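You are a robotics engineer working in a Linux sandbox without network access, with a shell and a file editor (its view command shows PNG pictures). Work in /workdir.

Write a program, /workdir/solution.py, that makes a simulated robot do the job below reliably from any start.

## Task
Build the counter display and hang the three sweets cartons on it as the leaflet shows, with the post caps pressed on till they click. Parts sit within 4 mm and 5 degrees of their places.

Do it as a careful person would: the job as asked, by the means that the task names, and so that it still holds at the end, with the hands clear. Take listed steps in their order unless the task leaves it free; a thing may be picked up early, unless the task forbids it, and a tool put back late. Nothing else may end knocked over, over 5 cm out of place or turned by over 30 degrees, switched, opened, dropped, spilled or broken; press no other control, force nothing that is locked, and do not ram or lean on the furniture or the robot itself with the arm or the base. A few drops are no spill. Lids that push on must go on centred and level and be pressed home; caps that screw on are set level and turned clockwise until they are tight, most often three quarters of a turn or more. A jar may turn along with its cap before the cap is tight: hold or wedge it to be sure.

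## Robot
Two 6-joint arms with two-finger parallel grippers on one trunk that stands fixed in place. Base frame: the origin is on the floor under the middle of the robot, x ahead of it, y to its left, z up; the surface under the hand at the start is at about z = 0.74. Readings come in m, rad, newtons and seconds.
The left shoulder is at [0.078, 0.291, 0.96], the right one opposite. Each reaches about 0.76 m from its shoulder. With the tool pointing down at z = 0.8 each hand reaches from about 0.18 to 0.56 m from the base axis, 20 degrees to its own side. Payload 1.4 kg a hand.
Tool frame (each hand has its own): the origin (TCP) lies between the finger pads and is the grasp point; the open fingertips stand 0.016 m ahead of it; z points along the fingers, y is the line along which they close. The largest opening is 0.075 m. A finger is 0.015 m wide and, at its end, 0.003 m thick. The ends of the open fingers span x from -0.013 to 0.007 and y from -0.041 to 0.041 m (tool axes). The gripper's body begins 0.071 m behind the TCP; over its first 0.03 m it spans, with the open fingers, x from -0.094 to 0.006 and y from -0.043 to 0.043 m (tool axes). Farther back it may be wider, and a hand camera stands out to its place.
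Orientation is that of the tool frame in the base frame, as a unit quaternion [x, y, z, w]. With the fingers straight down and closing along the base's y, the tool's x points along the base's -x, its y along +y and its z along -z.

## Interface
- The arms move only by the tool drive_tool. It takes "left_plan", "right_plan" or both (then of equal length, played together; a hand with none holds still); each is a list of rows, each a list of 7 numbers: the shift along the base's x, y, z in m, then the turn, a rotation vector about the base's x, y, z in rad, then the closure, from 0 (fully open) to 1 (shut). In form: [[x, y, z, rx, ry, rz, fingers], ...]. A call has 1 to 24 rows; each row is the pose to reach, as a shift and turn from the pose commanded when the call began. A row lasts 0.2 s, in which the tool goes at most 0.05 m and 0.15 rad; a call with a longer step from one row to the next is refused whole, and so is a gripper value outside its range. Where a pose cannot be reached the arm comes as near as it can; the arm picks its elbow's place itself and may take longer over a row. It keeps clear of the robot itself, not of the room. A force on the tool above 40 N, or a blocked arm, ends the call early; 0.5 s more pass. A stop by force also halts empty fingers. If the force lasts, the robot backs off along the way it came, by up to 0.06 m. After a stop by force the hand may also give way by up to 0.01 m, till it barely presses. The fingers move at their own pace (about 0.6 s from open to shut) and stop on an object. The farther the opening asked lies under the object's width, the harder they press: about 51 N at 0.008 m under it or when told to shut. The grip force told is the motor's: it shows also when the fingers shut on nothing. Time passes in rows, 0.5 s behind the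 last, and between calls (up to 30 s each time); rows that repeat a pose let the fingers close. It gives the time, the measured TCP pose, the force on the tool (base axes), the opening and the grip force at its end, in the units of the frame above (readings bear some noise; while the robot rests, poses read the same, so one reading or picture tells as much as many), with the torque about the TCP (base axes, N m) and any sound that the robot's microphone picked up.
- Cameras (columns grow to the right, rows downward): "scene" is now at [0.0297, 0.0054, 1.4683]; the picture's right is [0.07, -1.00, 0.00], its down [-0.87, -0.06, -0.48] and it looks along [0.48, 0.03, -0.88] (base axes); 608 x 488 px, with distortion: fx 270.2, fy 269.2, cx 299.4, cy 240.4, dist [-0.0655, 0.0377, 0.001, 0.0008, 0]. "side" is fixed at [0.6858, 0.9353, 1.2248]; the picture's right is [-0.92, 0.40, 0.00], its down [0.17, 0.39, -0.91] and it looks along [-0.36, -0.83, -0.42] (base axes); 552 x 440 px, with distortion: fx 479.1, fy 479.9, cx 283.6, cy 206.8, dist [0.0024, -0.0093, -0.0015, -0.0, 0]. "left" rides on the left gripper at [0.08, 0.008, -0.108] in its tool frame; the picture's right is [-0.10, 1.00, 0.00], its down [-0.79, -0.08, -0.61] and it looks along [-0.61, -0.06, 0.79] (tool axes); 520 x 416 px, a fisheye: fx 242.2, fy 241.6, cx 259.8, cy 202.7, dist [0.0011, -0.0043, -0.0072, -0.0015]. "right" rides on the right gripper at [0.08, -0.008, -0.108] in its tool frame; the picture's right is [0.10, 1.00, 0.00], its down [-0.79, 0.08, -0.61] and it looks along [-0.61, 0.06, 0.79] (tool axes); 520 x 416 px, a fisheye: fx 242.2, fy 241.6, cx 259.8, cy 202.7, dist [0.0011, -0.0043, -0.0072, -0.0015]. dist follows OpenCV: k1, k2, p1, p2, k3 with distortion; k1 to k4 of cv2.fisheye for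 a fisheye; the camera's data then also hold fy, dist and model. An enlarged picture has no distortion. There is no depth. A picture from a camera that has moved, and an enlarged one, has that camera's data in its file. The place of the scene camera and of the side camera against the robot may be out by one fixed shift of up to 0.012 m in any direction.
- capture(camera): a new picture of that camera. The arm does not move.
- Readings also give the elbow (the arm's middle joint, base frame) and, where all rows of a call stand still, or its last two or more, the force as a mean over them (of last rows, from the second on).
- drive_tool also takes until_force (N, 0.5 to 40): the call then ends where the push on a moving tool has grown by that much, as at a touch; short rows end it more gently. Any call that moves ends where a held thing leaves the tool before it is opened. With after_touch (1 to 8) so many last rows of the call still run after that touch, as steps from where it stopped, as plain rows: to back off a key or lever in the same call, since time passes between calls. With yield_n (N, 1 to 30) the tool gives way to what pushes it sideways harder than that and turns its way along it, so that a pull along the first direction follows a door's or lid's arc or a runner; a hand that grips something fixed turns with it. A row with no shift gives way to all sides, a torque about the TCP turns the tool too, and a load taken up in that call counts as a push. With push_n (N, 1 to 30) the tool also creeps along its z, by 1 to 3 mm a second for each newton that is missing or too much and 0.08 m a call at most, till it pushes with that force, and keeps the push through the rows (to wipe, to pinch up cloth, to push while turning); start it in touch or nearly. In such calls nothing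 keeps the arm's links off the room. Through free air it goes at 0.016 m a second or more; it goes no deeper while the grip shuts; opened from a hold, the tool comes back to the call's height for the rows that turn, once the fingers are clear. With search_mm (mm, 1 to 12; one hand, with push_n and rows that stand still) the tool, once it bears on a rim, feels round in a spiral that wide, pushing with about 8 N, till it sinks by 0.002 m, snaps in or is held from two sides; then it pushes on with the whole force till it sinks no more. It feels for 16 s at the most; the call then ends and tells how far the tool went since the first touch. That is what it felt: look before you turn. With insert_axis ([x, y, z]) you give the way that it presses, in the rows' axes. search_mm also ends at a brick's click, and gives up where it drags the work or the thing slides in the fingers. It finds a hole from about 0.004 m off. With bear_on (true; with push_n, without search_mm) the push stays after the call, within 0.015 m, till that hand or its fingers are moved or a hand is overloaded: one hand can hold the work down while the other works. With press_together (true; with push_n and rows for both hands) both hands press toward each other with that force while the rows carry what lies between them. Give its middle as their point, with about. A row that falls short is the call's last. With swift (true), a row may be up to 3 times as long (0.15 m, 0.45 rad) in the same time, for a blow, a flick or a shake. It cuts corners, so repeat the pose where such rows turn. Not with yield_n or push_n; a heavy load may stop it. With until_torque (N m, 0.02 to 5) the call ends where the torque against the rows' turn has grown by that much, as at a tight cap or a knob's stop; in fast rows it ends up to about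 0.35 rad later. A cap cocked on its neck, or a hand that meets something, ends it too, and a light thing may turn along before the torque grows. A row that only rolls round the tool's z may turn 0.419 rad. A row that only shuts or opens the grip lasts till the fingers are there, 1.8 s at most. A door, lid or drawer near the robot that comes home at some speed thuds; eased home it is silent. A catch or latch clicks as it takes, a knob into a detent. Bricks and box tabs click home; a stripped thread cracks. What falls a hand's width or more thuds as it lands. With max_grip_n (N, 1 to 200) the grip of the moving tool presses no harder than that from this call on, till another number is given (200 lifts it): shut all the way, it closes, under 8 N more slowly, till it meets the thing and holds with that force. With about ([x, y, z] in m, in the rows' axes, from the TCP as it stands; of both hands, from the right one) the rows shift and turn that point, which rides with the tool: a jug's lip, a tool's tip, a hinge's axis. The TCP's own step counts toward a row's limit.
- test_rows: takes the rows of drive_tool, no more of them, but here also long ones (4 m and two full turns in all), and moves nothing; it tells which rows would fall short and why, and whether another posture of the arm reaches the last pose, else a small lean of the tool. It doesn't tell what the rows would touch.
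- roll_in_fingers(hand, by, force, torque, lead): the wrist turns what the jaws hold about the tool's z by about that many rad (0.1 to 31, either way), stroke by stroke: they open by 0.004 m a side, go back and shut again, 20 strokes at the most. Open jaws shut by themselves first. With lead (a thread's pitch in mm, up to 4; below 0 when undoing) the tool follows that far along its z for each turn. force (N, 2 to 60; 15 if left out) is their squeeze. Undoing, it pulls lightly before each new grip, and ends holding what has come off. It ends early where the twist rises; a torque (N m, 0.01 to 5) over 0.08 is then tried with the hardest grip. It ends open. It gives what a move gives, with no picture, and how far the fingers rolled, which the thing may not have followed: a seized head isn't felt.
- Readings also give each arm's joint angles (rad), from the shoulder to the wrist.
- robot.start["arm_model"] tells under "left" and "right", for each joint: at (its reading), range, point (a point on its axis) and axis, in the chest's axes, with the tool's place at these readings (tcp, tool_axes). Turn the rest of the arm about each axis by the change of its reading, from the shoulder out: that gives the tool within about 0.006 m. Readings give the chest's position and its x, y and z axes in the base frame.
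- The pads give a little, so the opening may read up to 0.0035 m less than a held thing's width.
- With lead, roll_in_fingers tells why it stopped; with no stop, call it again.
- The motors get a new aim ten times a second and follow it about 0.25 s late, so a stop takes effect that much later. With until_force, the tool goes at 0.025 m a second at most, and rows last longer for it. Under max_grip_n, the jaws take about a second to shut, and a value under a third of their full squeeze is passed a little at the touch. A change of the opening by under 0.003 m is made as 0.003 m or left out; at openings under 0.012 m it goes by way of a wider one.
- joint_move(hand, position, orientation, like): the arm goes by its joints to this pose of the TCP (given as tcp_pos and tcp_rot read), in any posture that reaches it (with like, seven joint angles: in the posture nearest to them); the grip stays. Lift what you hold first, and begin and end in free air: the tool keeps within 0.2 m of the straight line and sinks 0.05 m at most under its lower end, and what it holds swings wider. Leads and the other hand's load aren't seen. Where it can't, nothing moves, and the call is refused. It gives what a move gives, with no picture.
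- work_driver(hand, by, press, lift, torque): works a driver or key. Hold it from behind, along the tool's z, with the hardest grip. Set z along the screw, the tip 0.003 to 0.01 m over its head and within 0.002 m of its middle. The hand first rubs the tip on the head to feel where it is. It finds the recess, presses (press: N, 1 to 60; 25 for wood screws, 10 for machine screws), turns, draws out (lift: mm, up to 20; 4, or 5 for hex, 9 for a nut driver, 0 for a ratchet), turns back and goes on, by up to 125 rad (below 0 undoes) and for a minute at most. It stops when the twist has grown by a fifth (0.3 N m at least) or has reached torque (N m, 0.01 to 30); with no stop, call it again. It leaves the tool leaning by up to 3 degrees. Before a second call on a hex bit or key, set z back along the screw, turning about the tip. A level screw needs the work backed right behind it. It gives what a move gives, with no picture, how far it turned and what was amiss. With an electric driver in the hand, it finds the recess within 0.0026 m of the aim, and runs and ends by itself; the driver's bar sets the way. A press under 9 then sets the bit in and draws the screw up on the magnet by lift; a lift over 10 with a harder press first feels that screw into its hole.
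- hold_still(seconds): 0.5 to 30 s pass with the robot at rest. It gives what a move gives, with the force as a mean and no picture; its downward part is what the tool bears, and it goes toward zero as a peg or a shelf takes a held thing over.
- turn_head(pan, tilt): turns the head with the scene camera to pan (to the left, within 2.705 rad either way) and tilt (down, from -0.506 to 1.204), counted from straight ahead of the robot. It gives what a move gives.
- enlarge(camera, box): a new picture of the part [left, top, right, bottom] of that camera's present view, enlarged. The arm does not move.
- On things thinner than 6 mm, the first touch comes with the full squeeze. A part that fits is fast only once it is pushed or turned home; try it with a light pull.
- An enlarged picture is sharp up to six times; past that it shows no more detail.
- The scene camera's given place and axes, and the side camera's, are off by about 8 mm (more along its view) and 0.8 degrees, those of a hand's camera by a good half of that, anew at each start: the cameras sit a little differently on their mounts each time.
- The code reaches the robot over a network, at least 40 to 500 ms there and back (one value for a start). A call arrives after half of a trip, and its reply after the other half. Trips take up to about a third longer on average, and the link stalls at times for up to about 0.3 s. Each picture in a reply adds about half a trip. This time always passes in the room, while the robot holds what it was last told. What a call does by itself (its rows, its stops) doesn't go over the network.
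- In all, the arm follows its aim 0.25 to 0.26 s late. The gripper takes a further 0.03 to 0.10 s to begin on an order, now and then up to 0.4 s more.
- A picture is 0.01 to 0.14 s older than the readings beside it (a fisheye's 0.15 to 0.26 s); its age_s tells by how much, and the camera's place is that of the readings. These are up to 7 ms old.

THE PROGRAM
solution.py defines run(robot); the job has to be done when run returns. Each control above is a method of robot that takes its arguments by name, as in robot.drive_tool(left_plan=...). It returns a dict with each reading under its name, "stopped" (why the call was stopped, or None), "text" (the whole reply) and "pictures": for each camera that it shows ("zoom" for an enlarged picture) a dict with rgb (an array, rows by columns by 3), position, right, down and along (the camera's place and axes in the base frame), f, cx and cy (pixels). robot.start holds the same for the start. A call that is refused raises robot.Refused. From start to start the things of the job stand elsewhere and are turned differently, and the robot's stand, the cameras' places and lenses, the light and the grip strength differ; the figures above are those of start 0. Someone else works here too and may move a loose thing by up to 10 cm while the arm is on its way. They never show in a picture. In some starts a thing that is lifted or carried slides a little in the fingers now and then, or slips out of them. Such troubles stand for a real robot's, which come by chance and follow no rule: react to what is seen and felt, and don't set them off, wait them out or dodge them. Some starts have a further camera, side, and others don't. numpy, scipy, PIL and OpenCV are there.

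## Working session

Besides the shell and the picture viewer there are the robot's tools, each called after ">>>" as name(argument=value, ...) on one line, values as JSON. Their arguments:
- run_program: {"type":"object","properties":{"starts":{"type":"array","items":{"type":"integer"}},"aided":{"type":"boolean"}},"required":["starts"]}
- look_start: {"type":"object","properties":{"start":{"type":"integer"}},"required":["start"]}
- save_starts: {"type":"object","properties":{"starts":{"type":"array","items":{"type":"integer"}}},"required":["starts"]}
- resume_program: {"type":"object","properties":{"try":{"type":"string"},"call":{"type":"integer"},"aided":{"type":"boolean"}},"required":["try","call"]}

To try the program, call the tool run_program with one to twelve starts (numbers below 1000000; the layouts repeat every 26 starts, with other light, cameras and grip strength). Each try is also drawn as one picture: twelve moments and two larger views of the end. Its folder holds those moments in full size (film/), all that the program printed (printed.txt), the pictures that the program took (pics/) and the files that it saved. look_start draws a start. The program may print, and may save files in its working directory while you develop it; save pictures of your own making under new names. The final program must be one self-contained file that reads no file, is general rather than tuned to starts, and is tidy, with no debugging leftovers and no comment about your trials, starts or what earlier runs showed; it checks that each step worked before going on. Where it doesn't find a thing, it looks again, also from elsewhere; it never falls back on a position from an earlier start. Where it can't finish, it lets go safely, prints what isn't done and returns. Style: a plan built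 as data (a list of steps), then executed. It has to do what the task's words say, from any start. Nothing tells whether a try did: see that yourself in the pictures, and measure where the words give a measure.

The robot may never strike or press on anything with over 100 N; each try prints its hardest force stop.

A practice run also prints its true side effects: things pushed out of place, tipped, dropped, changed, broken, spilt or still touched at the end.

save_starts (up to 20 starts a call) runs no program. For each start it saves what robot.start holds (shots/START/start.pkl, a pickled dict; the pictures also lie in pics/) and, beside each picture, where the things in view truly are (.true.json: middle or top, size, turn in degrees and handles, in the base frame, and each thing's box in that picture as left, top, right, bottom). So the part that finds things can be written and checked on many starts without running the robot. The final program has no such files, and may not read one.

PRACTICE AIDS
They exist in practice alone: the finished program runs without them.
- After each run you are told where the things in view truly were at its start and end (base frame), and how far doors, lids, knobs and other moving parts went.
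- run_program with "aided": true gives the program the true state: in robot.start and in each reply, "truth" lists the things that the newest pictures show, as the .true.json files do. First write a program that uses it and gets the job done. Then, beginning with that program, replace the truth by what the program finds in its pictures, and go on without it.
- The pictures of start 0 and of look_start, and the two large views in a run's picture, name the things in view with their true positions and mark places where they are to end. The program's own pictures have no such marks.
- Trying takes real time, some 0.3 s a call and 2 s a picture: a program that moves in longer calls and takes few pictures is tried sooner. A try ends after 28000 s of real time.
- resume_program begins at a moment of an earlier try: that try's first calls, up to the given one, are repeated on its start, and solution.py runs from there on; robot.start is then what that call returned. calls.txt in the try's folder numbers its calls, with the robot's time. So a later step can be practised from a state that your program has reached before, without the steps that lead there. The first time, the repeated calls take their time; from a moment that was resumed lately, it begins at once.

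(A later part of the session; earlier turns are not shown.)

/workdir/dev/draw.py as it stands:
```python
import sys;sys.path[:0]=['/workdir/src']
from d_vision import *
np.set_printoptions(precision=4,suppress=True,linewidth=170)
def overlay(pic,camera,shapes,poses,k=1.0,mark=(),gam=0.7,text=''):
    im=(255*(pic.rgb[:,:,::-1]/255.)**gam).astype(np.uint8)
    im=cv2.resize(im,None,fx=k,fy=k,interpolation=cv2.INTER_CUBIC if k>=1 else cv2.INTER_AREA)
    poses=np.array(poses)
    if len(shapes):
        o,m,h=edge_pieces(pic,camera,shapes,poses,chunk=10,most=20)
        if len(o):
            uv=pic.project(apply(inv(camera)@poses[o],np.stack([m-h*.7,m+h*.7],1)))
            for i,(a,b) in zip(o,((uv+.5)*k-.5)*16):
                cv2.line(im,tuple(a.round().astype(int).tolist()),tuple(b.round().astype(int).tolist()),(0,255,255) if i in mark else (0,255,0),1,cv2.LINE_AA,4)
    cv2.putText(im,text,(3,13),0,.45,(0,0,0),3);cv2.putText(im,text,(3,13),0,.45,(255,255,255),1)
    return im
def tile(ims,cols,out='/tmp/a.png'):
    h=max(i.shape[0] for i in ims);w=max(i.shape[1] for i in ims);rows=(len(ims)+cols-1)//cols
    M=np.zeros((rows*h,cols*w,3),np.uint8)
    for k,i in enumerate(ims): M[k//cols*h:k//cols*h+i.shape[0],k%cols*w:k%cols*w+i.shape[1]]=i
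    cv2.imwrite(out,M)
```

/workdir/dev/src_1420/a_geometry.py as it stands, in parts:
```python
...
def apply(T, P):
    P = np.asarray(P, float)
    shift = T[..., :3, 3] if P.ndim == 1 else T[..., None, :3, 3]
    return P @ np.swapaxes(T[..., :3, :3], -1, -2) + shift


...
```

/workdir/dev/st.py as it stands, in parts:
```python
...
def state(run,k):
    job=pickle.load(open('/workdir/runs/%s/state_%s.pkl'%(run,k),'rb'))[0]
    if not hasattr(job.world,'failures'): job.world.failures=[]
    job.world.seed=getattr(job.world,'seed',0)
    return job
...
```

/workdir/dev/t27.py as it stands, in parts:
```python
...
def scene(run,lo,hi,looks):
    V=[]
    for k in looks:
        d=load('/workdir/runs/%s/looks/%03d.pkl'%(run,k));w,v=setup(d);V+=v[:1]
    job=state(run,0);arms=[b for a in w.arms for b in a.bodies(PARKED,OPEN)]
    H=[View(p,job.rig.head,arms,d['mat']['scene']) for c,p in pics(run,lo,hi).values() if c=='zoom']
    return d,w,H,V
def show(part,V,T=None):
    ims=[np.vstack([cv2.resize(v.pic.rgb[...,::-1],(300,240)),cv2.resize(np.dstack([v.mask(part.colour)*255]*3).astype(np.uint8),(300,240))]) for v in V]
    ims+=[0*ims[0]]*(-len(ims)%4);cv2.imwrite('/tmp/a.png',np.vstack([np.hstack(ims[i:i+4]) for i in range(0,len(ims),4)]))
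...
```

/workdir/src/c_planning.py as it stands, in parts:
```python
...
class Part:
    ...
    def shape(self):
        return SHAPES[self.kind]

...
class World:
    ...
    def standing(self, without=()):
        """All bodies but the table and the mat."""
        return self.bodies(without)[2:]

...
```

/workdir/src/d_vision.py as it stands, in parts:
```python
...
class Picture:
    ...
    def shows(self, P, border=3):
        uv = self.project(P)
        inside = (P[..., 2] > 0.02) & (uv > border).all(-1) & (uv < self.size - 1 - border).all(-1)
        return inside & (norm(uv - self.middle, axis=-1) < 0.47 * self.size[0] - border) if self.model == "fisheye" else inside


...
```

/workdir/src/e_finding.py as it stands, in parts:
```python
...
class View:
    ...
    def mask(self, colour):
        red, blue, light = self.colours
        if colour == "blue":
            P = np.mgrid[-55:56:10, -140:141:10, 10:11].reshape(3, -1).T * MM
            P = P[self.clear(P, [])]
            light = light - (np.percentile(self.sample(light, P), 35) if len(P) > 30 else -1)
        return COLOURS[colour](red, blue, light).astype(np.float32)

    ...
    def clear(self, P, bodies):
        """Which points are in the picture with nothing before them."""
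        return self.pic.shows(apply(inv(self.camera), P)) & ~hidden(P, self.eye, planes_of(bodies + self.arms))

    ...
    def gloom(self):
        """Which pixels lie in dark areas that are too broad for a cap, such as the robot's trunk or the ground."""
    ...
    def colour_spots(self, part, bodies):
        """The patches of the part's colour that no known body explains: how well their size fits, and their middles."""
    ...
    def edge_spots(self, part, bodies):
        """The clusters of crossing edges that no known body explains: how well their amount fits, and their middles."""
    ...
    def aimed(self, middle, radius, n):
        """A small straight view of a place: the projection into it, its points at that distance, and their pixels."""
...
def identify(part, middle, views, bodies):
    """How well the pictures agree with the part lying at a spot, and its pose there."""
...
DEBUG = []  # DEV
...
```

>>> run_program(starts=[286,287,288,289,290,291,292,293,294,295,296,297], aided=true)

```text
start 286: the program ran to its end; ended at 742 s after 510 calls; force stops 0; side effects: none; picture: runs/026_start286/film.png
truly, at the start (base frame, m): grooved post middle [0.51, -0.15, 0.874], turned -90.0 degrees; grooved post middle [0.51, -0.24, 0.874], turned -90.0 degrees; plain pegboard middle [0.385, 0.395, 0.784], turned -90.0 degrees; notched pegboard middle [0.475, 0.395, 0.791], turned -90.0 degrees; header sign middle [0.295, 0.395, 0.774], turned -90.0 degrees; display hook middle [0.388, -0.14, 0.781], turned -90.0 degrees; red sweets carton middle [0.247, -0.093, 0.797], turned 167.0 degrees; display hook middle [0.388, -0.21, 0.781], turned -90.0 degrees; yellow sweets carton middle [0.225, -0.247, 0.797], turned -21.0 degrees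; display hook middle [0.388, -0.28, 0.781], turned -90.0 degrees; pink sweets carton middle [0.265, -0.363, 0.797], turned 104.0 degrees; post cap middle [0.212, 0.353, 0.757], turned 118.0 degrees; post cap middle [0.521, 0.086, 0.757], turned 89.0 degrees; stand foot middle [0.415, 0.08, 0.771], turned -90.0 degrees; stand board middle [0.385, 0.08, 0.769], turned -90.0 degrees
truly, at the end (base frame, m): grooved post middle [0.439, 0.2, 0.884], turned -90.0 degrees; grooved post middle [0.439, -0.04, 0.884], turned -89.0 degrees; plain pegboard middle [0.44, 0.08, 0.829], turned 90.0 degrees; notched pegboard middle [0.439, 0.08, 0.906], turned -90.0 degrees; header sign middle [0.439, 0.081, 0.974], turned 90.0 degrees; display hook middle [0.411, 0.151, 0.922], turned -90.0 degrees; red sweets carton middle [0.403, 0.151, 0.872], turned -90.0 degrees; display hook middle [0.411, 0.08, 0.922], turned -90.0 degrees; yellow sweets carton middle [0.403, 0.08, 0.872], turned 90.0 degrees; display hook middle [0.411, 0.01, 0.922], turned -90.0 degrees; pink sweets carton middle [0.403, 0.01, 0.872], turned -90.0 degrees; post cap middle [0.439, 0.2, 1.009], turned -90.0 degrees; post cap middle [0.439, -0.04, 1.009], turned 91.0 degrees

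start 287: the program ran to its end; ended at 806 s after 599 calls; force stops 0; side effects: none; picture: runs/026_start287/film.png
truly, at the start (base frame, m): grooved post middle [0.56, -0.15, 0.874], turned -90.0 degrees; grooved post middle [0.56, -0.24, 0.874], turned -90.0 degrees; plain pegboard middle [0.435, 0.395, 0.784], turned -90.0 degrees; notched pegboard middle [0.525, 0.395, 0.791], turned -90.0 degrees; header sign middle [0.345, 0.395, 0.774], turned -90.0 degrees; display hook middle [0.438, -0.14, 0.781], turned -90.0 degrees; red sweets carton middle [0.295, 0.19, 0.797], turned 35.0 degrees; display hook middle [0.438, -0.21, 0.781], turned -90.0 degrees; yellow sweets carton middle [0.351, -0.086, 0.797], turned 59.0 degrees; display hook middle [0.438, -0.28, 0.781], turned -90.0 degrees; pink sweets carton middle [0.42, -0.447, 0.757], turned 17.0 degrees; post cap middle [0.299, 0.426, 0.757], turned -103.0 degrees; post cap middle [0.288, -0.047, 0.757], turned -103.0 degrees; stand board middle [0.435, 0.08, 0.769], turned -90.0 degrees; stand foot middle [0.465, 0.08, 0.771], turned -90.0 degrees
truly, at the end (base frame, m): grooved post middle [0.489, 0.2, 0.884], turned -90.0 degrees; grooved post middle [0.489, -0.04, 0.884], turned -90.0 degrees; plain pegboard middle [0.49, 0.079, 0.829], turned -90.0 degrees; notched pegboard middle [0.489, 0.081, 0.906], turned -90.0 degrees; header sign middle [0.488, 0.081, 0.974], turned -90.0 degrees; display hook middle [0.461, 0.151, 0.922], turned -90.0 degrees; red sweets carton middle [0.452, 0.152, 0.872], turned -89.0 degrees; display hook middle [0.461, 0.081, 0.922], turned -90.0 degrees; yellow sweets carton middle [0.451, 0.08, 0.872], turned 89.0 degrees; display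 hook middle [0.461, 0.011, 0.922], turned -90.0 degrees; pink sweets carton middle [0.453, 0.011, 0.872], turned 90.0 degrees; post cap middle [0.489, 0.2, 1.009], turned -90.0 degrees; post cap middle [0.488, -0.04, 1.009], turned 91.0 degrees
Setback: the plain pegboard slipped out of the right hand.
Setback: no way to bring the plain pegboard there.
Setback: the yellow carton slipped out of the right hand.

start 288: the program ran to its end; ended at 712 s after 516 calls; force stops 0; side effects: none; picture: runs/026_start288/film.png
truly, at the start (base frame, m): grooved post middle [0.61, -0.15, 0.874], turned -90.0 degrees; grooved post middle [0.61, -0.24, 0.874], turned -90.0 degrees; plain pegboard middle [0.485, 0.395, 0.784], turned -90.0 degrees; notched pegboard middle [0.575, 0.395, 0.791], turned -90.0 degrees; header sign middle [0.395, 0.395, 0.774], turned -90.0 degrees; display hook middle [0.488, -0.14, 0.781], turned -90.0 degrees; red sweets carton middle [0.41, 0.144, 0.797], turned -95.0 degrees; display hook middle [0.488, -0.21, 0.781], turned -90.0 degrees; yellow sweets carton middle [0.741, -0.229, 0.757], turned 74.0 degrees; display hook middle [0.488, -0.28, 0.781], turned -90.0 degrees; pink sweets carton middle [0.357, -0.115, 0.797], turned -62.0 degrees; post cap middle [0.407, -0.018, 0.757], turned -99.0 degrees; post cap middle [0.366, -0.178, 0.757], turned -135.0 degrees; stand board middle [0.485, 0.08, 0.769], turned -90.0 degrees; stand foot middle [0.515, 0.08, 0.771], turned -90.0 degrees
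truly, at the end (base frame, m): grooved post middle [0.539, 0.2, 0.884], turned -90.0 degrees; grooved post middle [0.539, -0.04, 0.884], turned -90.0 degrees; plain pegboard middle [0.54, 0.079, 0.829], turned -90.0 degrees; notched pegboard middle [0.539, 0.081, 0.906], turned -90.0 degrees; header sign middle [0.537, 0.079, 0.974], turned -90.0 degrees; display hook middle [0.51, 0.151, 0.922], turned -90.0 degrees; red sweets carton middle [0.502, 0.151, 0.872], turned -89.0 degrees; display hook middle [0.511, 0.082, 0.922], turned -90.0 degrees; yellow sweets carton middle [0.503, 0.082, 0.872], turned 88.0 degrees; display hook middle [0.511, 0.012, 0.922], turned -90.0 degrees; pink sweets carton middle [0.503, 0.011, 0.872], turned -90.0 degrees; post cap middle [0.537, 0.2, 1.009], turned -90.0 degrees; post cap middle [0.538, -0.04, 1.009], turned -90.0 degrees

start 289: the program ran to its end; ended at 845 s after 557 calls; force stops 0; side effects: none; picture: runs/026_start289/film.png
truly, at the start (base frame, m): grooved post middle [0.61, -0.15, 0.874], turned -90.0 degrees; grooved post middle [0.61, -0.24, 0.874], turned -90.0 degrees; plain pegboard middle [0.485, 0.395, 0.784], turned -90.0 degrees; notched pegboard middle [0.575, 0.395, 0.791], turned -90.0 degrees; header sign middle [0.395, 0.395, 0.774], turned -90.0 degrees; display hook middle [0.488, -0.14, 0.781], turned -90.0 degrees; red sweets carton middle [0.32, -0.336, 0.797], turned 100.0 degrees; display hook middle [0.488, -0.21, 0.781], turned -90.0 degrees; yellow sweets carton middle [0.409, -0.287, 0.797], turned -116.0 degrees; display hook middle [0.488, -0.28, 0.781], turned -90.0 degrees; pink sweets carton middle [0.362, -0.038, 0.797], turned 61.0 degrees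; post cap middle [0.348, 0.436, 0.757], turned 10.0 degrees; post cap middle [0.664, -0.127, 0.757], turned -67.0 degrees; stand board middle [0.485, 0.08, 0.769], turned -90.0 degrees; stand foot middle [0.515, 0.08, 0.771], turned -90.0 degrees
truly, at the end (base frame, m): grooved post middle [0.538, 0.2, 0.884], turned -90.0 degrees; grooved post middle [0.538, -0.04, 0.884], turned -90.0 degrees; plain pegboard middle [0.539, 0.08, 0.829], turned -90.0 degrees; notched pegboard middle [0.537, 0.081, 0.906], turned -90.0 degrees; header sign middle [0.536, 0.081, 0.974], turned 90.0 degrees; display hook middle [0.509, 0.15, 0.922], turned -90.0 degrees; red sweets carton middle [0.501, 0.15, 0.871], turned -90.0 degrees; display hook middle [0.509, 0.08, 0.922], turned -90.0 degrees; yellow sweets carton middle [0.501, 0.08, 0.871], turned -89.0 degrees; display hook middle [0.509, 0.01, 0.922], turned -90.0 degrees; pink sweets carton middle [0.5, 0.011, 0.871], turned 88.0 degrees; post cap middle [0.535, 0.2, 1.009], turned -90.0 degrees; post cap middle [0.535, -0.04, 1.009], turned -91.0 degrees
Setback: no free way for the right arm.

start 290: the program ran to its end; ended at 618 s after 449 calls; force stops 0; side effects: none; picture: runs/026_start290/film.png
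truly, at the start (base frame, m): grooved post middle [0.51, -0.3, 0.874], turned -90.0 degrees; grooved post middle [0.51, -0.39, 0.874], turned -90.0 degrees; plain pegboard middle [0.385, 0.245, 0.784], turned -90.0 degrees; notched pegboard middle [0.475, 0.245, 0.791], turned -90.0 degrees; header sign middle [0.295, 0.245, 0.774], turned -90.0 degrees; display hook middle [0.388, -0.29, 0.781], turned -90.0 degrees; red sweets carton middle [0.448, -0.501, 0.797], turned -118.0 degrees; display hook middle [0.388, -0.36, 0.781], turned -90.0 degrees; yellow sweets carton middle [0.537, -0.199, 0.797], turned 106.0 degrees; display hook middle [0.388, -0.43, 0.781], turned -90.0 degrees; pink sweets carton middle [0.315, -0.51, 0.797], turned -65.0 degrees; post cap middle [0.245, -0.064, 0.757], turned -176.0 degrees; post cap middle [0.256, -0.179, 0.757], turned 92.0 degrees; stand board middle [0.385, -0.07, 0.769], turned -90.0 degrees; stand foot middle [0.415, -0.07, 0.771], turned -90.0 degrees; orange lead middle [0.49, 0.574, 0.743]
truly, at the end (base frame, m): grooved post middle [0.439, 0.05, 0.884], turned -90.0 degrees; grooved post middle [0.439, -0.19, 0.884], turned -90.0 degrees; plain pegboard middle [0.44, -0.069, 0.829], turned 90.0 degrees; notched pegboard middle [0.439, -0.07, 0.906], turned -90.0 degrees; header sign middle [0.439, -0.069, 0.974], turned -90.0 degrees; display hook middle [0.411, 0.002, 0.922], turned -90.0 degrees; red sweets carton middle [0.403, 0.002, 0.872], turned -89.0 degrees; display hook middle [0.411, -0.069, 0.922], turned -90.0 degrees; yellow sweets carton middle [0.404, -0.068, 0.872], turned 92.0 degrees; display hook middle [0.411, -0.14, 0.922], turned -90.0 degrees; pink sweets carton middle [0.404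, -0.14, 0.872], turned -89.0 degrees; post cap middle [0.439, 0.05, 1.009], turned -89.0 degrees; post cap middle [0.438, -0.19, 1.01], turned -91.0 degrees; orange lead middle [0.49, 0.574, 0.743]

start 291: the program ran to its end; ended at 2491 s after 820 calls; force stops 0; side effects: none; picture: runs/026_start291/film.png
truly, at the start (base frame, m): grooved post middle [0.51, -0.15, 0.874], turned -90.0 degrees; grooved post middle [0.51, -0.24, 0.874], turned -90.0 degrees; plain pegboard middle [0.385, 0.395, 0.784], turned -90.0 degrees; notched pegboard middle [0.475, 0.395, 0.791], turned -90.0 degrees; header sign middle [0.295, 0.395, 0.774], turned -90.0 degrees; display hook middle [0.388, -0.14, 0.781], turned -90.0 degrees; red sweets carton middle [0.284, -0.366, 0.797], turned 105.0 degrees; display hook middle [0.388, -0.21, 0.781], turned -90.0 degrees; yellow sweets carton middle [0.224, -0.274, 0.797], turned -35.0 degrees; display hook middle [0.388, -0.28, 0.781], turned -90.0 degrees; pink sweets carton middle [0.502, -0.313, 0.797], turned -97.0 degrees; post cap middle [0.289, 0.23, 0.757], turned 118.0 degrees; post cap middle [0.218, 0.153, 0.757], turned -113.0 degrees; stand board middle [0.385, 0.08, 0.769], turned -90.0 degrees; stand foot middle [0.415, 0.08, 0.771], turned -90.0 degrees
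truly, at the end (base frame, m): grooved post middle [0.44, 0.2, 0.884], turned -90.0 degrees; grooved post middle [0.44, -0.042, 0.884], turned -90.0 degrees; plain pegboard middle [0.44, 0.079, 0.829], turned 90.0 degrees; notched pegboard middle [0.44, 0.077, 0.906], turned -90.0 degrees; header sign middle [0.44, 0.077, 0.974], turned 90.0 degrees; display hook middle [0.412, 0.147, 0.922], turned -90.0 degrees; red sweets carton middle [0.284, -0.366, 0.797], turned 105.0 degrees; display hook middle [0.412, 0.077, 0.922], turned -90.0 degrees; yellow sweets carton middle [0.27, -0.263, 0.797], turned 1.0 degrees; display hook middle [0.412, 0.008, 0.922], turned -90.0 degrees; pink sweets carton middle [0.502, -0.313, 0.797], turned -97.0 degrees; post cap middle [0.44, 0.2, 1.009], turned -90.0 degrees; post cap middle [0.218, 0.153, 0.757], turned -113.0 degrees
Setback: no cap is to be found.
Setback: the cap is not where it was.
Setback: no cap is to be found.
Setback: the cap is not where it was.
Setback: no cap is to be found.
Setback: no cap is to be found.
Setback: no cap is to be found.
Setback: no cap is to be found.
Setback: no cap is to be found.
Setback: no cap is to be found.
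Not done: the right cap onto its post.
Not done: the right cap pressed till it clicks.
Not done: the red carton onto the left hook.
Not done: the yellow carton onto the middle hook.
Not done: the pink carton onto the right hook.

start 292: the program ran to its end; ended at 506 s after 336 calls; force stops 0; side effects: none; picture: runs/026_start292/film.png
truly, at the start (base frame, m): grooved post middle [0.51, -0.15, 0.874], turned -90.0 degrees; grooved post middle [0.51, -0.24, 0.874], turned -90.0 degrees; plain pegboard middle [0.385, 0.395, 0.784], turned -90.0 degrees; notched pegboard middle [0.475, 0.395, 0.791], turned -90.0 degrees; header sign middle [0.295, 0.395, 0.774], turned -90.0 degrees; display hook middle [0.388, -0.14, 0.781], turned -90.0 degrees; red sweets carton middle [0.274, 0.002, 0.797], turned -138.0 degrees; display hook middle [0.388, -0.21, 0.781], turned -90.0 degrees; yellow sweets carton middle [0.291, -0.078, 0.797], turned -61.0 degrees; display hook middle [0.388, -0.28, 0.781], turned -90.0 degrees; pink sweets carton middle [0.267, -0.353, 0.797], turned 2.0 degrees; post cap middle [0.213, -0.083, 0.757], turned -140.0 degrees; post cap middle [0.581, -0.02, 0.752], turned -79.0 degrees; stand board middle [0.385, 0.08, 0.769], turned -90.0 degrees; stand foot middle [0.415, 0.08, 0.771], turned -90.0 degrees
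truly, at the end (base frame, m): grooved post middle [0.44, 0.2, 0.884], turned -90.0 degrees; grooved post middle [0.44, -0.04, 0.884], turned -90.0 degrees; plain pegboard middle [0.439, 0.079, 0.829], turned 90.0 degrees; notched pegboard middle [0.44, 0.081, 0.906], turned -90.0 degrees; header sign middle [0.434, 0.269, 0.752], turned 169.0 degrees; display hook middle [0.412, 0.151, 0.922], turned -90.0 degrees; red sweets carton middle [0.274, 0.002, 0.797], turned -138.0 degrees; display hook middle [0.412, 0.08, 0.922], turned -90.0 degrees; yellow sweets carton middle [0.291, -0.078, 0.797], turned -61.0 degrees; display hook middle [0.412, 0.011, 0.922], turned -90.0 degrees; pink sweets carton middle [0.267, -0.353, 0.797], turned 2.0 degrees; post cap middle [0.213, -0.083, 0.757], turned -140.0 degrees; post cap middle [0.459, -0.329, 0.761], turned -38.0 degrees
Setback: the sign slipped out of the left hand.
Setback: there is no way to get at the sign.
Setback: there is no way to get at the sign.
Setback: there is no way to get at the sign.
Setback: there is no way to get at the sign.
Setback: there is no way to get at the sign.
Setback: there is no way to get at the sign.
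Setback: there is no way to get at the sign.
Not done: the sign into the grooves.
Not done: the left cap onto its post.
Not done: the left cap pressed till it clicks.
Not done: the right cap onto its post.
Not done: the right cap pressed till it clicks.
Not done: the red carton onto the left hook.
Not done: the yellow carton onto the middle hook.
Not done: the pink carton onto the right hook.

start 293: the program ran to its end; ended at 898 s after 595 calls; force stops 0; side effects: none; picture: runs/026_start293/film.png
truly, at the start (base frame, m): grooved post middle [0.51, -0.15, 0.874], turned -90.0 degrees; grooved post middle [0.51, -0.24, 0.874], turned -90.0 degrees; plain pegboard middle [0.385, 0.395, 0.784], turned -90.0 degrees; notched pegboard middle [0.475, 0.395, 0.791], turned -90.0 degrees; header sign middle [0.295, 0.395, 0.774], turned -90.0 degrees; display hook middle [0.388, -0.14, 0.781], turned -90.0 degrees; red sweets carton middle [0.246, -0.052, 0.797], turned 55.0 degrees; display hook middle [0.388, -0.21, 0.781], turned -90.0 degrees; yellow sweets carton middle [0.357, -0.326, 0.797], turned 6.0 degrees; display hook middle [0.388, -0.28, 0.781], turned -90.0 degrees; pink sweets carton middle [0.525, -0.316, 0.797], turned -159.0 degrees; post cap middle [0.187, 0.374, 0.752], turned 87.0 degrees; post cap middle [0.479, -0.196, 0.757], turned -37.0 degrees; stand board middle [0.385, 0.08, 0.769], turned -90.0 degrees; stand foot middle [0.415, 0.08, 0.771], turned -90.0 degrees
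truly, at the end (base frame, m): grooved post middle [0.438, 0.2, 0.884], turned -90.0 degrees; grooved post middle [0.438, -0.04, 0.884], turned -90.0 degrees; plain pegboard middle [0.439, 0.08, 0.829], turned 90.0 degrees; notched pegboard middle [0.437, 0.08, 0.906], turned -90.0 degrees; header sign middle [0.436, 0.081, 0.974], turned 90.0 degrees; display hook middle [0.409, 0.149, 0.922], turned -90.0 degrees; red sweets carton middle [0.399, 0.149, 0.871], turned -90.0 degrees; display hook middle [0.409, 0.08, 0.922], turned -90.0 degrees; yellow sweets carton middle [0.4, 0.08, 0.871], turned -90.0 degrees; display hook middle [0.409, 0.01, 0.922], turned -90.0 degrees; pink sweets carton middle [0.402, 0.01, 0.871], turned -89.0 degrees; post cap middle [0.435, 0.2, 1.009], turned -90.0 degrees; post cap middle [0.436, -0.04, 1.009], turned 90.0 degrees

start 294: the program ran to its end; ended at 828 s after 510 calls; force stops 0; side effects: none; picture: runs/026_start294/film.png
truly, at the start (base frame, m): grooved post middle [0.61, -0.1, 0.874], turned -90.0 degrees; grooved post middle [0.61, -0.19, 0.874], turned -90.0 degrees; plain pegboard middle [0.485, 0.445, 0.784], turned -90.0 degrees; notched pegboard middle [0.575, 0.445, 0.791], turned -90.0 degrees; header sign middle [0.395, 0.445, 0.774], turned -90.0 degrees; display hook middle [0.488, -0.09, 0.781], turned -90.0 degrees; red sweets carton middle [0.403, -0.08, 0.797], turned -18.0 degrees; display hook middle [0.488, -0.16, 0.781], turned -90.0 degrees; yellow sweets carton middle [0.393, 0.054, 0.797], turned -150.0 degrees; display hook middle [0.488, -0.23, 0.781], turned -90.0 degrees; pink sweets carton middle [0.571, -0.28, 0.797], turned 152.0 degrees; post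 cap middle [0.371, -0.025, 0.757], turned -91.0 degrees; post cap middle [0.301, 0.246, 0.755], turned 53.0 degrees; stand board middle [0.485, 0.13, 0.769], turned -90.0 degrees; stand foot middle [0.515, 0.13, 0.771], turned -90.0 degrees
truly, at the end (base frame, m): grooved post middle [0.539, 0.25, 0.884], turned -90.0 degrees; grooved post middle [0.539, 0.01, 0.884], turned -90.0 degrees; plain pegboard middle [0.54, 0.129, 0.829], turned 90.0 degrees; notched pegboard middle [0.539, 0.131, 0.906], turned -90.0 degrees; header sign middle [0.538, 0.13, 0.974], turned 90.0 degrees; display hook middle [0.511, 0.202, 0.922], turned -90.0 degrees; red sweets carton middle [0.502, 0.202, 0.872], turned 91.0 degrees; display hook middle [0.511, 0.132, 0.922], turned -90.0 degrees; yellow sweets carton middle [0.502, 0.131, 0.872], turned -90.0 degrees; display hook middle [0.511, 0.061, 0.922], turned -90.0 degrees; pink sweets carton middle [0.504, 0.061, 0.872], turned 90.0 degrees; post cap middle [0.538, 0.01, 1.009], turned -90.0 degrees; post cap middle [0.538, 0.25, 1.009], turned 90.0 degrees

start 295: the program ran to its end; ended at 1811 s after 850 calls; force stops 0; side effects: none; picture: runs/026_start295/film.png
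truly, at the start (base frame, m): grooved post middle [0.61, -0.25, 0.874], turned -90.0 degrees; grooved post middle [0.61, -0.34, 0.874], turned -90.0 degrees; plain pegboard middle [0.485, 0.295, 0.784], turned -90.0 degrees; notched pegboard middle [0.575, 0.295, 0.791], turned -90.0 degrees; header sign middle [0.395, 0.295, 0.774], turned -90.0 degrees; display hook middle [0.488, -0.24, 0.781], turned -90.0 degrees; red sweets carton middle [0.5, -0.461, 0.797], turned -157.0 degrees; display hook middle [0.488, -0.31, 0.781], turned -90.0 degrees; yellow sweets carton middle [0.394, -0.281, 0.797], turned -23.0 degrees; display hook middle [0.488, -0.38, 0.781], turned -90.0 degrees; pink sweets carton middle [0.361, -0.469, 0.797], turned -75.0 degrees; post cap middle [0.624, 0.025, 0.757], turned -149.0 degrees; post cap middle [0.411, -0.143, 0.757], turned 12.0 degrees
truly, at the end (base frame, m): grooved post middle [0.538, 0.1, 0.884], turned -90.0 degrees; grooved post middle [0.538, -0.14, 0.884], turned -90.0 degrees; plain pegboard middle [0.539, -0.02, 0.829], turned -90.0 degrees; notched pegboard middle [0.538, -0.019, 0.906], turned -90.0 degrees; header sign middle [0.536, -0.02, 0.974], turned 90.0 degrees; display hook middle [0.51, 0.051, 0.922], turned -90.0 degrees; red sweets carton middle [0.5, 0.051, 0.872], turned -89.0 degrees; display hook middle [0.51, -0.019, 0.922], turned -90.0 degrees; yellow sweets carton middle [0.503, -0.018, 0.872], turned -92.0 degrees; display hook middle [0.51, -0.09, 0.922], turned -90.0 degrees; pink sweets carton middle [0.501, -0.09, 0.872], turned -89.0 degrees; post cap middle [0.536, -0.14, 1.009], turned -90.0 degrees; post cap middle [0.536, 0.1, 1.009], turned 90.0 degrees
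Setback: the cap slipped out of the left hand.
Setback: the cap is not where it was.
Setback: the cap is not where it was.
Setback: the cap is not where it was.
Setback: no cap is to be found.
Setback: no cap is to be found.
Setback: the cap is not where it was.
Setback: the cap is not where it was.
Setback: the cap is not where it was.

start 296: the program ran to its end; ended at 758 s after 553 calls; force stops 0; side effects: none; picture: runs/026_start296/film.png
truly, at the start (base frame, m): grooved post middle [0.56, -0.2, 0.874], turned -90.0 degrees; grooved post middle [0.56, -0.29, 0.874], turned -90.0 degrees; plain pegboard middle [0.435, 0.345, 0.784], turned -90.0 degrees; notched pegboard middle [0.525, 0.345, 0.791], turned -90.0 degrees; header sign middle [0.345, 0.345, 0.774], turned -90.0 degrees; display hook middle [0.438, -0.19, 0.781], turned -90.0 degrees; red sweets carton middle [0.287, -0.082, 0.797], turned -38.0 degrees; display hook middle [0.438, -0.26, 0.781], turned -90.0 degrees; yellow sweets carton middle [0.587, -0.122, 0.797], turned 20.0 degrees; display hook middle [0.438, -0.33, 0.781], turned -90.0 degrees; pink sweets carton middle [0.589, -0.368, 0.797], turned -62.0 degrees; post cap middle [0.285, 0.301, 0.757], turned 132.0 degrees; post cap middle [0.271, -0.008, 0.757], turned -90.0 degrees; stand board middle [0.435, 0.03, 0.769], turned -90.0 degrees; stand foot middle [0.465, 0.03, 0.771], turned -90.0 degrees
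truly, at the end (base frame, m): grooved post middle [0.488, 0.15, 0.884], turned -90.0 degrees; grooved post middle [0.488, -0.09, 0.884], turned -90.0 degrees; plain pegboard middle [0.49, 0.029, 0.829], turned 90.0 degrees; notched pegboard middle [0.488, 0.03, 0.906], turned -90.0 degrees; header sign middle [0.487, 0.03, 0.974], turned 90.0 degrees; display hook middle [0.46, 0.101, 0.922], turned -90.0 degrees; red sweets carton middle [0.451, 0.101, 0.872], turned -89.0 degrees; display hook middle [0.46, 0.031, 0.922], turned -90.0 degrees; yellow sweets carton middle [0.45, 0.03, 0.872], turned 93.0 degrees; display hook middle [0.46, -0.04, 0.922], turned -90.0 degrees; pink sweets carton middle [0.451, -0.04, 0.872], turned -90.0 degrees; post cap middle [0.487, 0.15, 1.01], turned 90.0 degrees; post cap middle [0.487, -0.09, 1.009], turned 89.0 degrees
Setback: the sign has turned too far in the fingers.
Setback: the left arm did not get through: None.
Setback: the cap is not where it was.

start 297: the program ran to its end; ended at 791 s after 515 calls; force stops 0; side effects: none; picture: runs/026_start297/film.png
truly, at the start (base frame, m): grooved post middle [0.51, -0.3, 0.874], turned -90.0 degrees; grooved post middle [0.51, -0.39, 0.874], turned -90.0 degrees; plain pegboard middle [0.385, 0.245, 0.784], turned -90.0 degrees; notched pegboard middle [0.475, 0.245, 0.791], turned -90.0 degrees; header sign middle [0.295, 0.245, 0.774], turned -90.0 degrees; display hook middle [0.388, -0.29, 0.781], turned -90.0 degrees; red sweets carton middle [0.292, -0.179, 0.797], turned 69.0 degrees; display hook middle [0.388, -0.36, 0.781], turned -90.0 degrees; yellow sweets carton middle [0.332, -0.485, 0.797], turned -41.0 degrees; display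 hook middle [0.388, -0.43, 0.781], turned -90.0 degrees; pink sweets carton middle [0.468, -0.472, 0.797], turned 131.0 degrees; post cap middle [0.258, 0.202, 0.757], turned -128.0 degrees; post cap middle [0.537, -0.163, 0.757], turned -102.0 degrees; stand board middle [0.385, -0.07, 0.769], turned -90.0 degrees; stand foot middle [0.415, -0.07, 0.771], turned -90.0 degrees; orange lead middle [0.49, 0.574, 0.743]
truly, at the end (base frame, m): grooved post middle [0.439, 0.05, 0.884], turned -89.0 degrees; grooved post middle [0.439, -0.19, 0.884], turned -90.0 degrees; plain pegboard middle [0.44, -0.069, 0.829], turned -90.0 degrees; notched pegboard middle [0.439, -0.069, 0.906], turned -90.0 degrees; header sign middle [0.438, -0.07, 0.974], turned -90.0 degrees; display hook middle [0.411, 0.001, 0.922], turned -90.0 degrees; red sweets carton middle [0.401, 0.001, 0.872], turned -88.0 degrees; display hook middle [0.411, -0.069, 0.922], turned -90.0 degrees; yellow sweets carton middle [0.402, -0.069, 0.872], turned -89.0 degrees; display hook middle [0.411, -0.139, 0.922], turned -90.0 degrees; pink sweets carton middle [0.401, -0.139, 0.872], turned 90.0 degrees; post cap middle [0.438, 0.05, 1.009], turned -89.0 degrees; post cap middle [0.438, -0.19, 1.009], turned -90.0 degrees; orange lead middle [0.49, 0.574, 0.743]
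```

```bash
cd /workdir; grep "found cap\|gone cap\|TROUBLE\|leg cap" runs/026_start291/trace.txt | cut -c1-190 | head -40; cat dev/t27.py | head -40
```

```text
[11 6/51] found cap None  v0.22 m0.20(t0) v0.15 m0.19(t90) v0.21 m0.17(t0)
[11 6/60] found cap None  v0.22 m0.20(t0) v0.15 m0.19(t90) v0.21 m0.17(t0)
[29 62/122] found cap None  v0.21 m0.16(t0) v0.15 m0.16(t90) v0.15 m0.19(t87)
[29 62/154] found cap None  v0.21 m0.16(t0) v0.15 m0.16(t90) v0.15 m0.19(t87)
[324 504/895] found cap None  v1.00 m0.16(t1) v1.00 m0.16(t1) v0.20 m0.23(t0)
[324 504/906] found cap None  v1.00 m0.16(t1) v1.00 m0.16(t1) v0.20 m0.23(t0)
[326 525/936] found cap None  v1.00 m0.19(t1) v1.00 m0.16(t1) v0.20 m0.23(t0)
[326 525/947] found cap None  v1.00 m0.19(t1) v1.00 m0.16(t1) v0.20 m0.23(t0)
[326 525/955] found cap None  v1.00 m0.19(t1) v1.00 m0.16(t1) v0.20 m0.23(t0)
[326 525/963] found cap None  v1.00 m0.19(t1) v1.00 m0.16(t1) v0.20 m0.23(t0)
[328 557/1006] found cap None  v1.00 m0.28(t0) v1.00 m0.19(t1) v0.20 m0.21(t0)
[328 557/1017] found cap None  v1.00 m0.28(t0) v1.00 m0.19(t1) v0.20 m0.21(t0)
[328 557/1033] found cap None  v1.00 m0.28(t0) v1.00 m0.19(t1) v0.20 m0.21(t0)
[328 557/1043] found cap None  v1.00 m0.28(t0) v1.00 m0.19(t1) v0.20 m0.21(t0)
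[331 595/1080] found cap None  v1.00 m0.28(t0) v1.00 m0.16(t0) v0.20 m0.21(t0)
[331 595/1093] found cap None  v1.00 m0.28(t0) v1.00 m0.16(t0) v0.20 m0.21(t0)
[333 614/1116] found cap None  v1.00 m0.18(t0) v1.00 m0.16(t0) v0.20 m0.21(t0)
[333 614/1134] found cap None  v1.00 m0.18(t0) v1.00 m0.16(t0) v0.20 m0.21(t0)
[335 636/1162] found cap None  v1.00 m0.21(t1) v1.00 m0.16(t0) v0.20 m0.21(t0)
[335 636/1171] found cap None  v1.00 m0.21(t1) v1.00 m0.16(t0) v0.20 m0.21(t0)
[337 658/1203] found cap None  v1.00 m0.21(t1) v1.00 m0.16(t0) v0.20 m0.21(t0)
[337 658/1214] found cap None  v1.00 m0.21(t1) v1.00 m0.16(t0) v0.20 m0.21(t0)
[338 682/1233] TROUBLE no cap is to be found 
[346 682/1255] found cap [-220.0, -321.0, 13.0] ERR[-22.6, -394.5, 5.5] yaw-53 tilt 101/0 v1.00 m0.16(t1) v1.00 m0.16(t1) v0.78 m0.32(t101)
[346 682/1262] found cap None  v1.00 m0.16(t1) v1.00 m0.16(t1) v0.20 m0.21(t90)
[348 703/1283] found cap None  v1.00 m0.16(t1) v1.00 m0.10(t0) v0.23 m0.22(t90)
[348 703/1292] found cap None  v1.00 m0.16(t1) v1.00 m0.10(t0) v0.23 m0.22(t90)
[350 720/1317] found cap None  v1.00 m0.27(t0) v1.00 m0.10(t0) v0.19 m0.20(t90)
[350 720/1325] found cap None  v1.00 m0.27(t0) v1.00 m0.10(t0) v0.19 m0.20(t90)
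[353 744/1354] found cap None  v1.00 m0.27(t0) v1.00 m0.22(t1) v0.19 m0.20(t90)
[355 754/1373] found cap None  v1.00 m0.22(t1) v1.00 m0.19(t0) v0.19 m0.20(t90)
[357 765/1393] found cap None  v1.00 m0.22(t1) v1.00 m0.19(t1) v0.19 m0.20(t90)
[359 777/1414] found cap None  v1.00 m0.22(t1) v1.00 m0.19(t1) v0.19 m0.20(t90)
[361 792/1430] leg cap 21.6 right at [-12.0, 9.0, 4.0] z [0.36, -0.86, 0.37] w29 -> air [10.0, -176.0, 345.0]
[365 801/1443] found cap None  v0.60 m0.19(t0) v0.61 m0.20(t123) v0.60 m0.22(t3)
[365 801/1443] TROUBLE the cap is not where it was 
[374 809/1464] found cap None  v1.00 m0.16(t1) v1.00 m0.14(t1) v0.18 m0.20(t180)
[374 809/1470] found cap None  v1.00 m0.16(t1) v1.00 m0.14(t1) v0.18 m0.20(t180)
[376 828/1490] found cap [-126.0, 150.0, 8.0] ERR[0.1, 0.4, -0.4] yaw-0 tilt 0/0 v0.94 m0.62(t0) v0.93 m0.55(t180) v0.94 m0.62(t2)
[376 828/1497] found cap None  v1.00 m0.20(t0) v1.00 m0.14(t1) v0.23 m0.18(t180)
import os
from capflip import *
import e_finding
def scene(run,lo,hi,looks):
    V=[]
    for k in looks:
        d=load('/workdir/runs/%s/looks/%03d.pkl'%(run,k));w,v=setup(d);V+=v[:1]
    job=state(run,0);arms=[b for a in w.arms for b in a.bodies(PARKED,OPEN)]
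    H=[View(p,job.rig.head,arms,d['mat']['scene']) for c,p in pics(run,lo,hi).values() if c=='zoom']
    return d,w,H,V
def show(part,V,T=None):
    ims=[np.vstack([cv2.resize(v.pic.rgb[...,::-1],(300,240)),cv2.resize(np.dstack([v.mask(part.colour)*255]*3).astype(np.uint8),(300,240))]) for v in V]
    ims+=[0*ims[0]]*(-len(ims)%4);cv2.imwrite('/tmp/a.png',np.vstack([np.hstack(ims[i:i+4]) for i in range(0,len(ims),4)]))
if __name__=='__main__':
    d,w,H,V=scene('024_start224',186,197,[58,60]);part=[p for p in w.parts if p.pose is None][0];print(len(H))
    show(part,H+V);bodies=w.standing()
    for v in H+V: print([(round(s,2),(p*1e3).round().tolist()) for s,p in v.colour_spots(part,bodies)])
    print([(apply(inv(d['K']),t['centre']),t) for t in d['truth'] if t['name']=='grooved post'])
    for views in (H,H+V):
        t=time.time();s,T=search(part,views,bodies);print(s,T is not None and (apply(T,part.shape.centre)*1e3).round(),time.time()-t)
        for x in sorted(e_finding.DEBUG,key=lambda d:-d[0]*d[1])[:6]: print(np.round(x[:3],2),np.round(x[3],2),(apply(x[4],part.shape.centre)*1e3).round(),x[4][2,:3].round(2))
        e_finding.DEBUG.clear()
```

```bash
cd /workdir/dev; cat capflip.py | head -20; cat > t28.py <<'E'
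from t27 import *
d,w,H,V=scene('026_start291',3,11,[0,1,2,3,4,5,6,7]);part=Part('cap','cap',None,None,'black');bodies=w.standing()
P=np.array([-197,73,7.])*MM
ims=[]
for v in H+V:
    if v.pic.shows(apply(inv(v.camera),P[None]))[0]:
        _,_,uv=v.aimed(P,0.07,200)
        ims.append(np.vstack([cv2.remap(v.pic.rgb[...,::-1].copy(),uv,None,1),np.dstack([cv2.remap(v.mask('black')*255,uv,None,1)]*3).astype(np.uint8),np.dstack([cv2.remap(v.gloom.astype(np.float32)*255,uv,None,1)]*3).astype(np.uint8)]))
        print(v.clear(P[None],bodies),[(round(s,2),(p*1e3).round().tolist()) for s,p in v.colour_spots(part,bodies) if norm(p-P)<.06])
cv2.imwrite('/tmp/a.png',np.hstack(ims))
for views in (H,H+V): print(identify(part,P,views,bodies)[0])
E
OMP_NUM_THREADS=1 python3 t28.py 2>&1 | tail -20 | cut -c1-200
```

```text
from t12 import *
def setup(d):
    w=World.__new__(World);w.place(d['kit'])
    for a,b in zip(w.arms,d['bases']): a.base=b
    w.parts=[Part(k,k,T,s and (SEATS.get(s) or resting(T)),c) for k,T,s,c in d['world']]
    arms=[b for i,a in enumerate(w.arms) for b in a.bodies(d['joints'][i],d['width'] if i==d['hand'] else OPEN)]
    V=[View(p,c,arms,d['mat']['scene' if c[2,3]>.65 and p.told[2,3]>1.4 else HANDS[d['hand']]]) for p,c in zip(d['pics'],d['cameras'])]
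    return w,V
def stat(T,v,bodies):
    facing=-T[:3,2]@unit(v.eye-T[:3,3])
    if facing<.25: return None
    t=np.linspace(-.6,.6,6);ring=np.vstack([np.c_[t*0+s,t,t*0] for s in(1,-1)]+[np.c_[t,t*0+s,t*0] for s in(1,-1)])
    P=np.array([apply(T,ring*[r,r+2,0]*MM) for r in(10.5,11,11.5,7,8,9)])
    ok=v.clear(P.reshape(-1,3),bodies).reshape(6,-1).all(0)
    if ok.sum()<8: return None
    L=v.sample(v.colours[2],P.reshape(-1,3)).reshape(6,-1)[:,ok]
    d=np.median(L[:3],0)-np.median(L[3:],0)
    return facing,ok.sum(),*np.percentile(d,[25,50]),np.median(L[3:])
if __name__=='__main__':
  R=[]
Traceback (most recent call last):
  File "/workdir/dev/t28.py", line 2, in <module>
    d,w,H,V=scene('026_start291',3,11,[0,1,2,3,4,5,6,7]);part=Part('cap','cap',None,None,'black');bodies=w.standing()
            ~~~~~^^^^^^^^^^^^^^^^^^^^^^^^^^^^^^^^^^^^^^^
  File "/workdir/dev/t27.py", line 7, in scene
    d=load('/workdir/runs/%s/looks/%03d.pkl'%(run,k));w,v=setup(d);V+=v[:1]
  File "/workdir/dev/t12.py", line 6, in load
    d=pickle.load(open(f,'rb'))
                  ~~~~^^^^^^^^
FileNotFoundError: [Errno 2] No such file or directory: '/workdir/runs/026_start291/looks/000.pkl'
```

View /tmp/a.png

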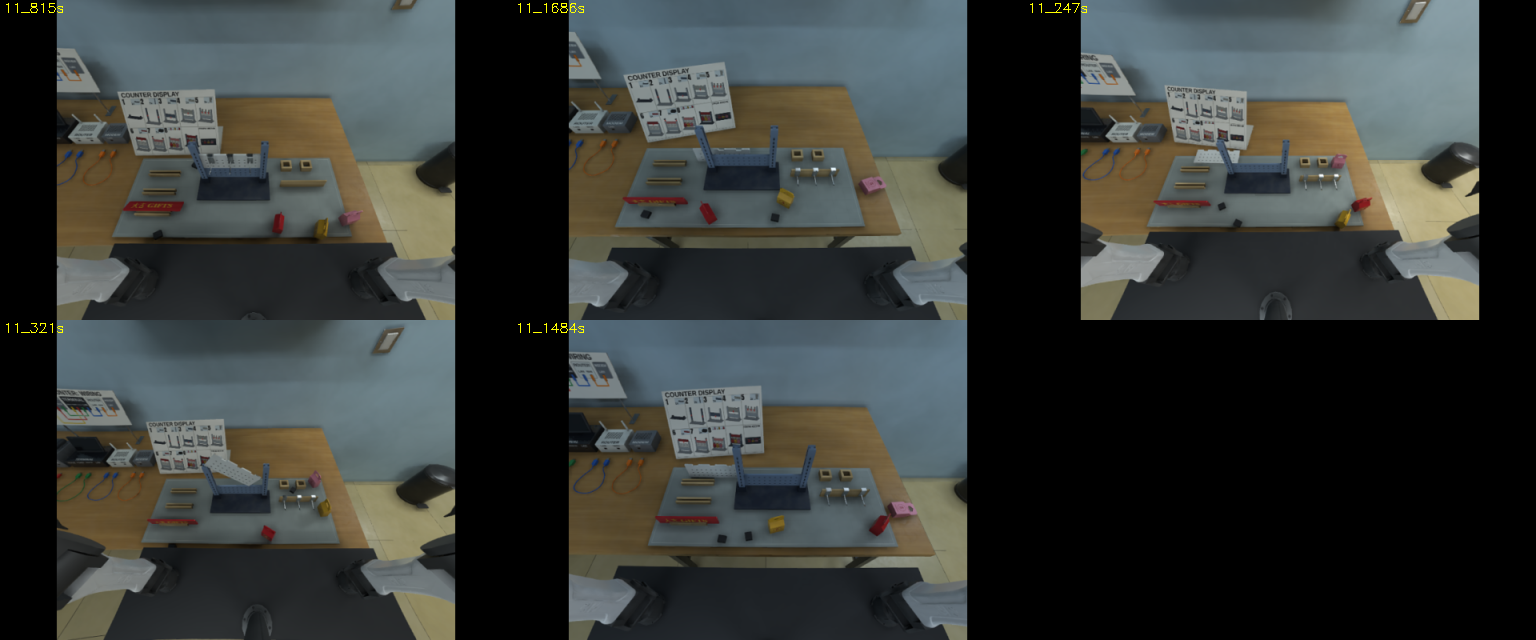

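```bash
cd /workdir/dev; ls ../runs/026_start291/looks | head -8 | tr '\n' ' '; sed -i 's/\[0,1,2,3,4,5,6,7\]/[1,2,3,4,5,6,7]/' t28.py; OMP_NUM_THREADS=1 python3 t28.py 2>&1 | tail -20 | cut -c1-200
```

```text
001.jpg 002.jpg 003.jpg 004.jpg 005.jpg 006.jpg 006.pkl 007.jpg Traceback (most recent call last):
  File "/workdir/dev/t28.py", line 2, in <module>
    d,w,H,V=scene('026_start291',3,11,[1,2,3,4,5,6,7]);part=Part('cap','cap',None,None,'black');bodies=w.standing()
            ~~~~~^^^^^^^^^^^^^^^^^^^^^^^^^^^^^^^^^^^^^
  File "/workdir/dev/t27.py", line 7, in scene
    d=load('/workdir/runs/%s/looks/%03d.pkl'%(run,k));w,v=setup(d);V+=v[:1]
  File "/workdir/dev/t12.py", line 6, in load
    d=pickle.load(open(f,'rb'))
                  ~~~~^^^^^^^^
FileNotFoundError: [Errno 2] No such file or directory: '/workdir/runs/026_start291/looks/001.pkl'
```

```bash
cd /workdir/dev; ls ../runs/026_start291/looks/*.pkl | head -12 | xargs -n1 basename | tr '\n' ' '; grep -n "pkl" tracing.py | cut -c1-260; sed -i 's/\[1,2,3,4,5,6,7\]/[6]/' t28.py; OMP_NUM_THREADS=1 python3 t28.py 2>&1 | tail -20 | cut -c1-200
```

```text
006.pkl 007.pkl 008.pkl 009.pkl 010.pkl 011.pkl 012.pkl 013.pkl 019.pkl 020.pkl 021.pkl 022.pkl 13:        with open('replies.pkl','ab') as f: pickle.dump((s.n,control,args,{k:v for k,v in reply.items() if k!='pictures'},{c:{k:v for k,v in d.items() if k!='rgb'} for c,d in reply.get('pictures',{}).items()}),f)
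45:            world=[(p.kind,p.pose,p.seat and p.seat.name,p.colour) for p in rig.world.parts],truth=s.truth,K=s.K,mat=rig.mat,mount=hand.calibration.mount,joints=[h.joints for h in rig.hands],bases=[h.arm.base for h in rig.hands],kit=rig.world.kit),open('loo
59:        pickle.dump((job,s.K,s.n),open('state_%s.pkl'%name,'wb'));job.rig.robot=robot;job.rig.reply=reply;job.eyes.earlier=earlier;s.say('STATE',name,'call',s.n)
[ True] [(np.float64(0.34), [-204.0, 77.0, 8.0])]
[ True] [(np.float64(0.34), [-197.0, 87.0, 8.0])]
0.15404193364542
0.25883688696956764
```

View /tmp/a.png

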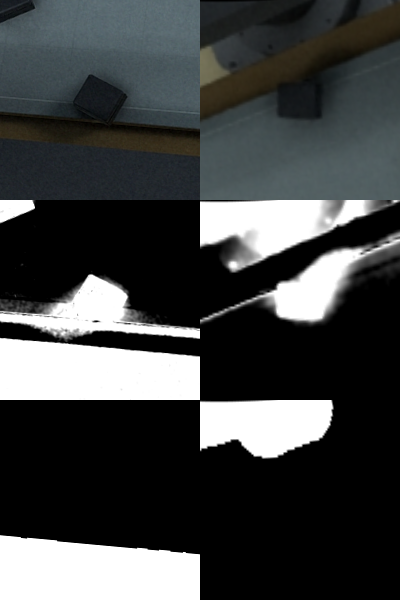

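```bash
cd /workdir/dev; cat > t29.py <<'E'
from t27 import *
d,w,H,V=scene('026_start291',3,11,[6]);part=Part('cap','cap',None,None,'black')
job=state('026_start291',0);print([(p.name,p.pose is not None and (p.middle*1e3).round()) for p in job.world.parts if p.kind in SET_DOWN])
bodies=job.world.standing()
show(part,H)
for v in H: print([(round(float(s),2),(p*1e3).round().tolist()) for s,p in v.colour_spots(part,bodies)],'E',[(round(float(s),2),(p*1e3).round().tolist()) for s,p in v.edge_spots(part,bodies)])
for P in ([-126,150,8],[-204,77,8]):
    e_finding.DEBUG.clear();s,T=identify(part,np.array(P)*MM,H,bodies);print(P,s)
    for x in sorted(e_finding.DEBUG,key=lambda d:-d[0]*d[1])[:4]: print(np.round(x[:3],2),np.round(x[3],2),(apply(x[4],part.shape.centre)*1e3).round(),x[4][2,:3].round(2))
E
OMP_NUM_THREADS=1 python3 t29.py 2>&1 | tail -24 | cut -c1-260
```

```text
[('red carton', array([-131., -446.,   48.])), ('yellow carton', array([-191., -354.,   48.])), ('pink carton', array([  87., -393.,   48.])), ('cap', False), ('cap', False)]
[(0.77, [-217.0, -323.0, 8.0])] E []
[(0.55, [-223.0, -327.0, 8.0])] E [(1.0, [-33.0, 51.0, 14.0]), (0.99, [-7.0, 44.0, 14.0]), (0.98, [2.0, 14.0, 14.0]), (0.98, [3.0, -103.0, 14.0]), (0.96, [-8.0, -137.0, 14.0]), (0.96, [20.0, -82.0, 14.0]), (0.94, [42.0, 12.0, 14.0]), (0.92, [49.0, -36.0, 14.0]
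[(0.39, [27.0, 340.0, 8.0]), (0.78, [32.0, 316.0, 8.0]), (0.65, [-128.0, 148.0, 8.0]), (0.34, [-204.0, 77.0, 8.0])] E [(0.98, [-11.0, 87.0, 14.0]), (0.97, [2.0, 130.0, 14.0]), (0.94, [-31.0, 74.0, 14.0]), (0.9, [1.0, 104.0, 14.0]), (0.89, [-1.0, 6.0, 14.0]), (
[(0.47, [31.0, 324.0, 8.0])] E []
[] E []
[] E [(1.0, [15.0, -93.0, 14.0]), (0.97, [-1.0, 26.0, 14.0]), (0.97, [36.0, -91.0, 14.0]), (0.96, [-1.0, -107.0, 14.0]), (0.93, [-2.0, -40.0, 14.0]), (0.84, [26.0, -73.0, 14.0]), (0.82, [19.0, 11.0, 14.0]), (0.81, [45.0, 2.0, 14.0]), (0.77, [-1.0, -3.0, 14.0])
[(0.93, [32.0, 321.0, 8.0])] E [(1.0, [-12.0, 82.0, 14.0]), (0.99, [-17.0, 12.0, 14.0]), (0.99, [5.0, 94.0, 14.0]), (0.99, [-1.0, 133.0, 14.0]), (0.98, [11.0, -24.0, 14.0]), (0.95, [-21.0, 35.0, 14.0]), (0.93, [3.0, 58.0, 14.0]), (0.9, [-13.0, 104.0, 14.0]), (
[(0.64, [31.0, 327.0, 8.0])] E []
[-126, 150, 8] 0.5428401801598777
[0.56 0.58 0.93] [0. 1.] [-126.  150.    8.] [ 0. -0.  1.]
[0.41 0.63 0.94] [0.06 0.9 ] [-126.  150.    8.] [ 0.05 -0.04  1.  ]
[0.39 0.64 0.94] [0.09 0.9 ] [-126.  150.    8.] [ 0.09 -0.05  0.99]
[0.46 0.47 0.94] [0. 1.] [-127.  150.    8.] [ 0.  0. -1.]
[-204, 77, 8] 0.14531608344699432
[0.2  0.28 0.52] [0. 1.] [-200.   76.    8.] [ 0. -0.  1.]
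[0.2  0.28 0.5 ] [0. 1.] [-197.   74.    8.] [ 0.  0. -1.]
[0.15 0.35 0.49] [0.09 0.9 ] [-198.   75.    9.] [-0.08  0.08 -0.99]
[0.16 0.3  0.52] [0.02 0.9 ] [-200.   75.    9.] [0.02 0.01 1.  ]
```

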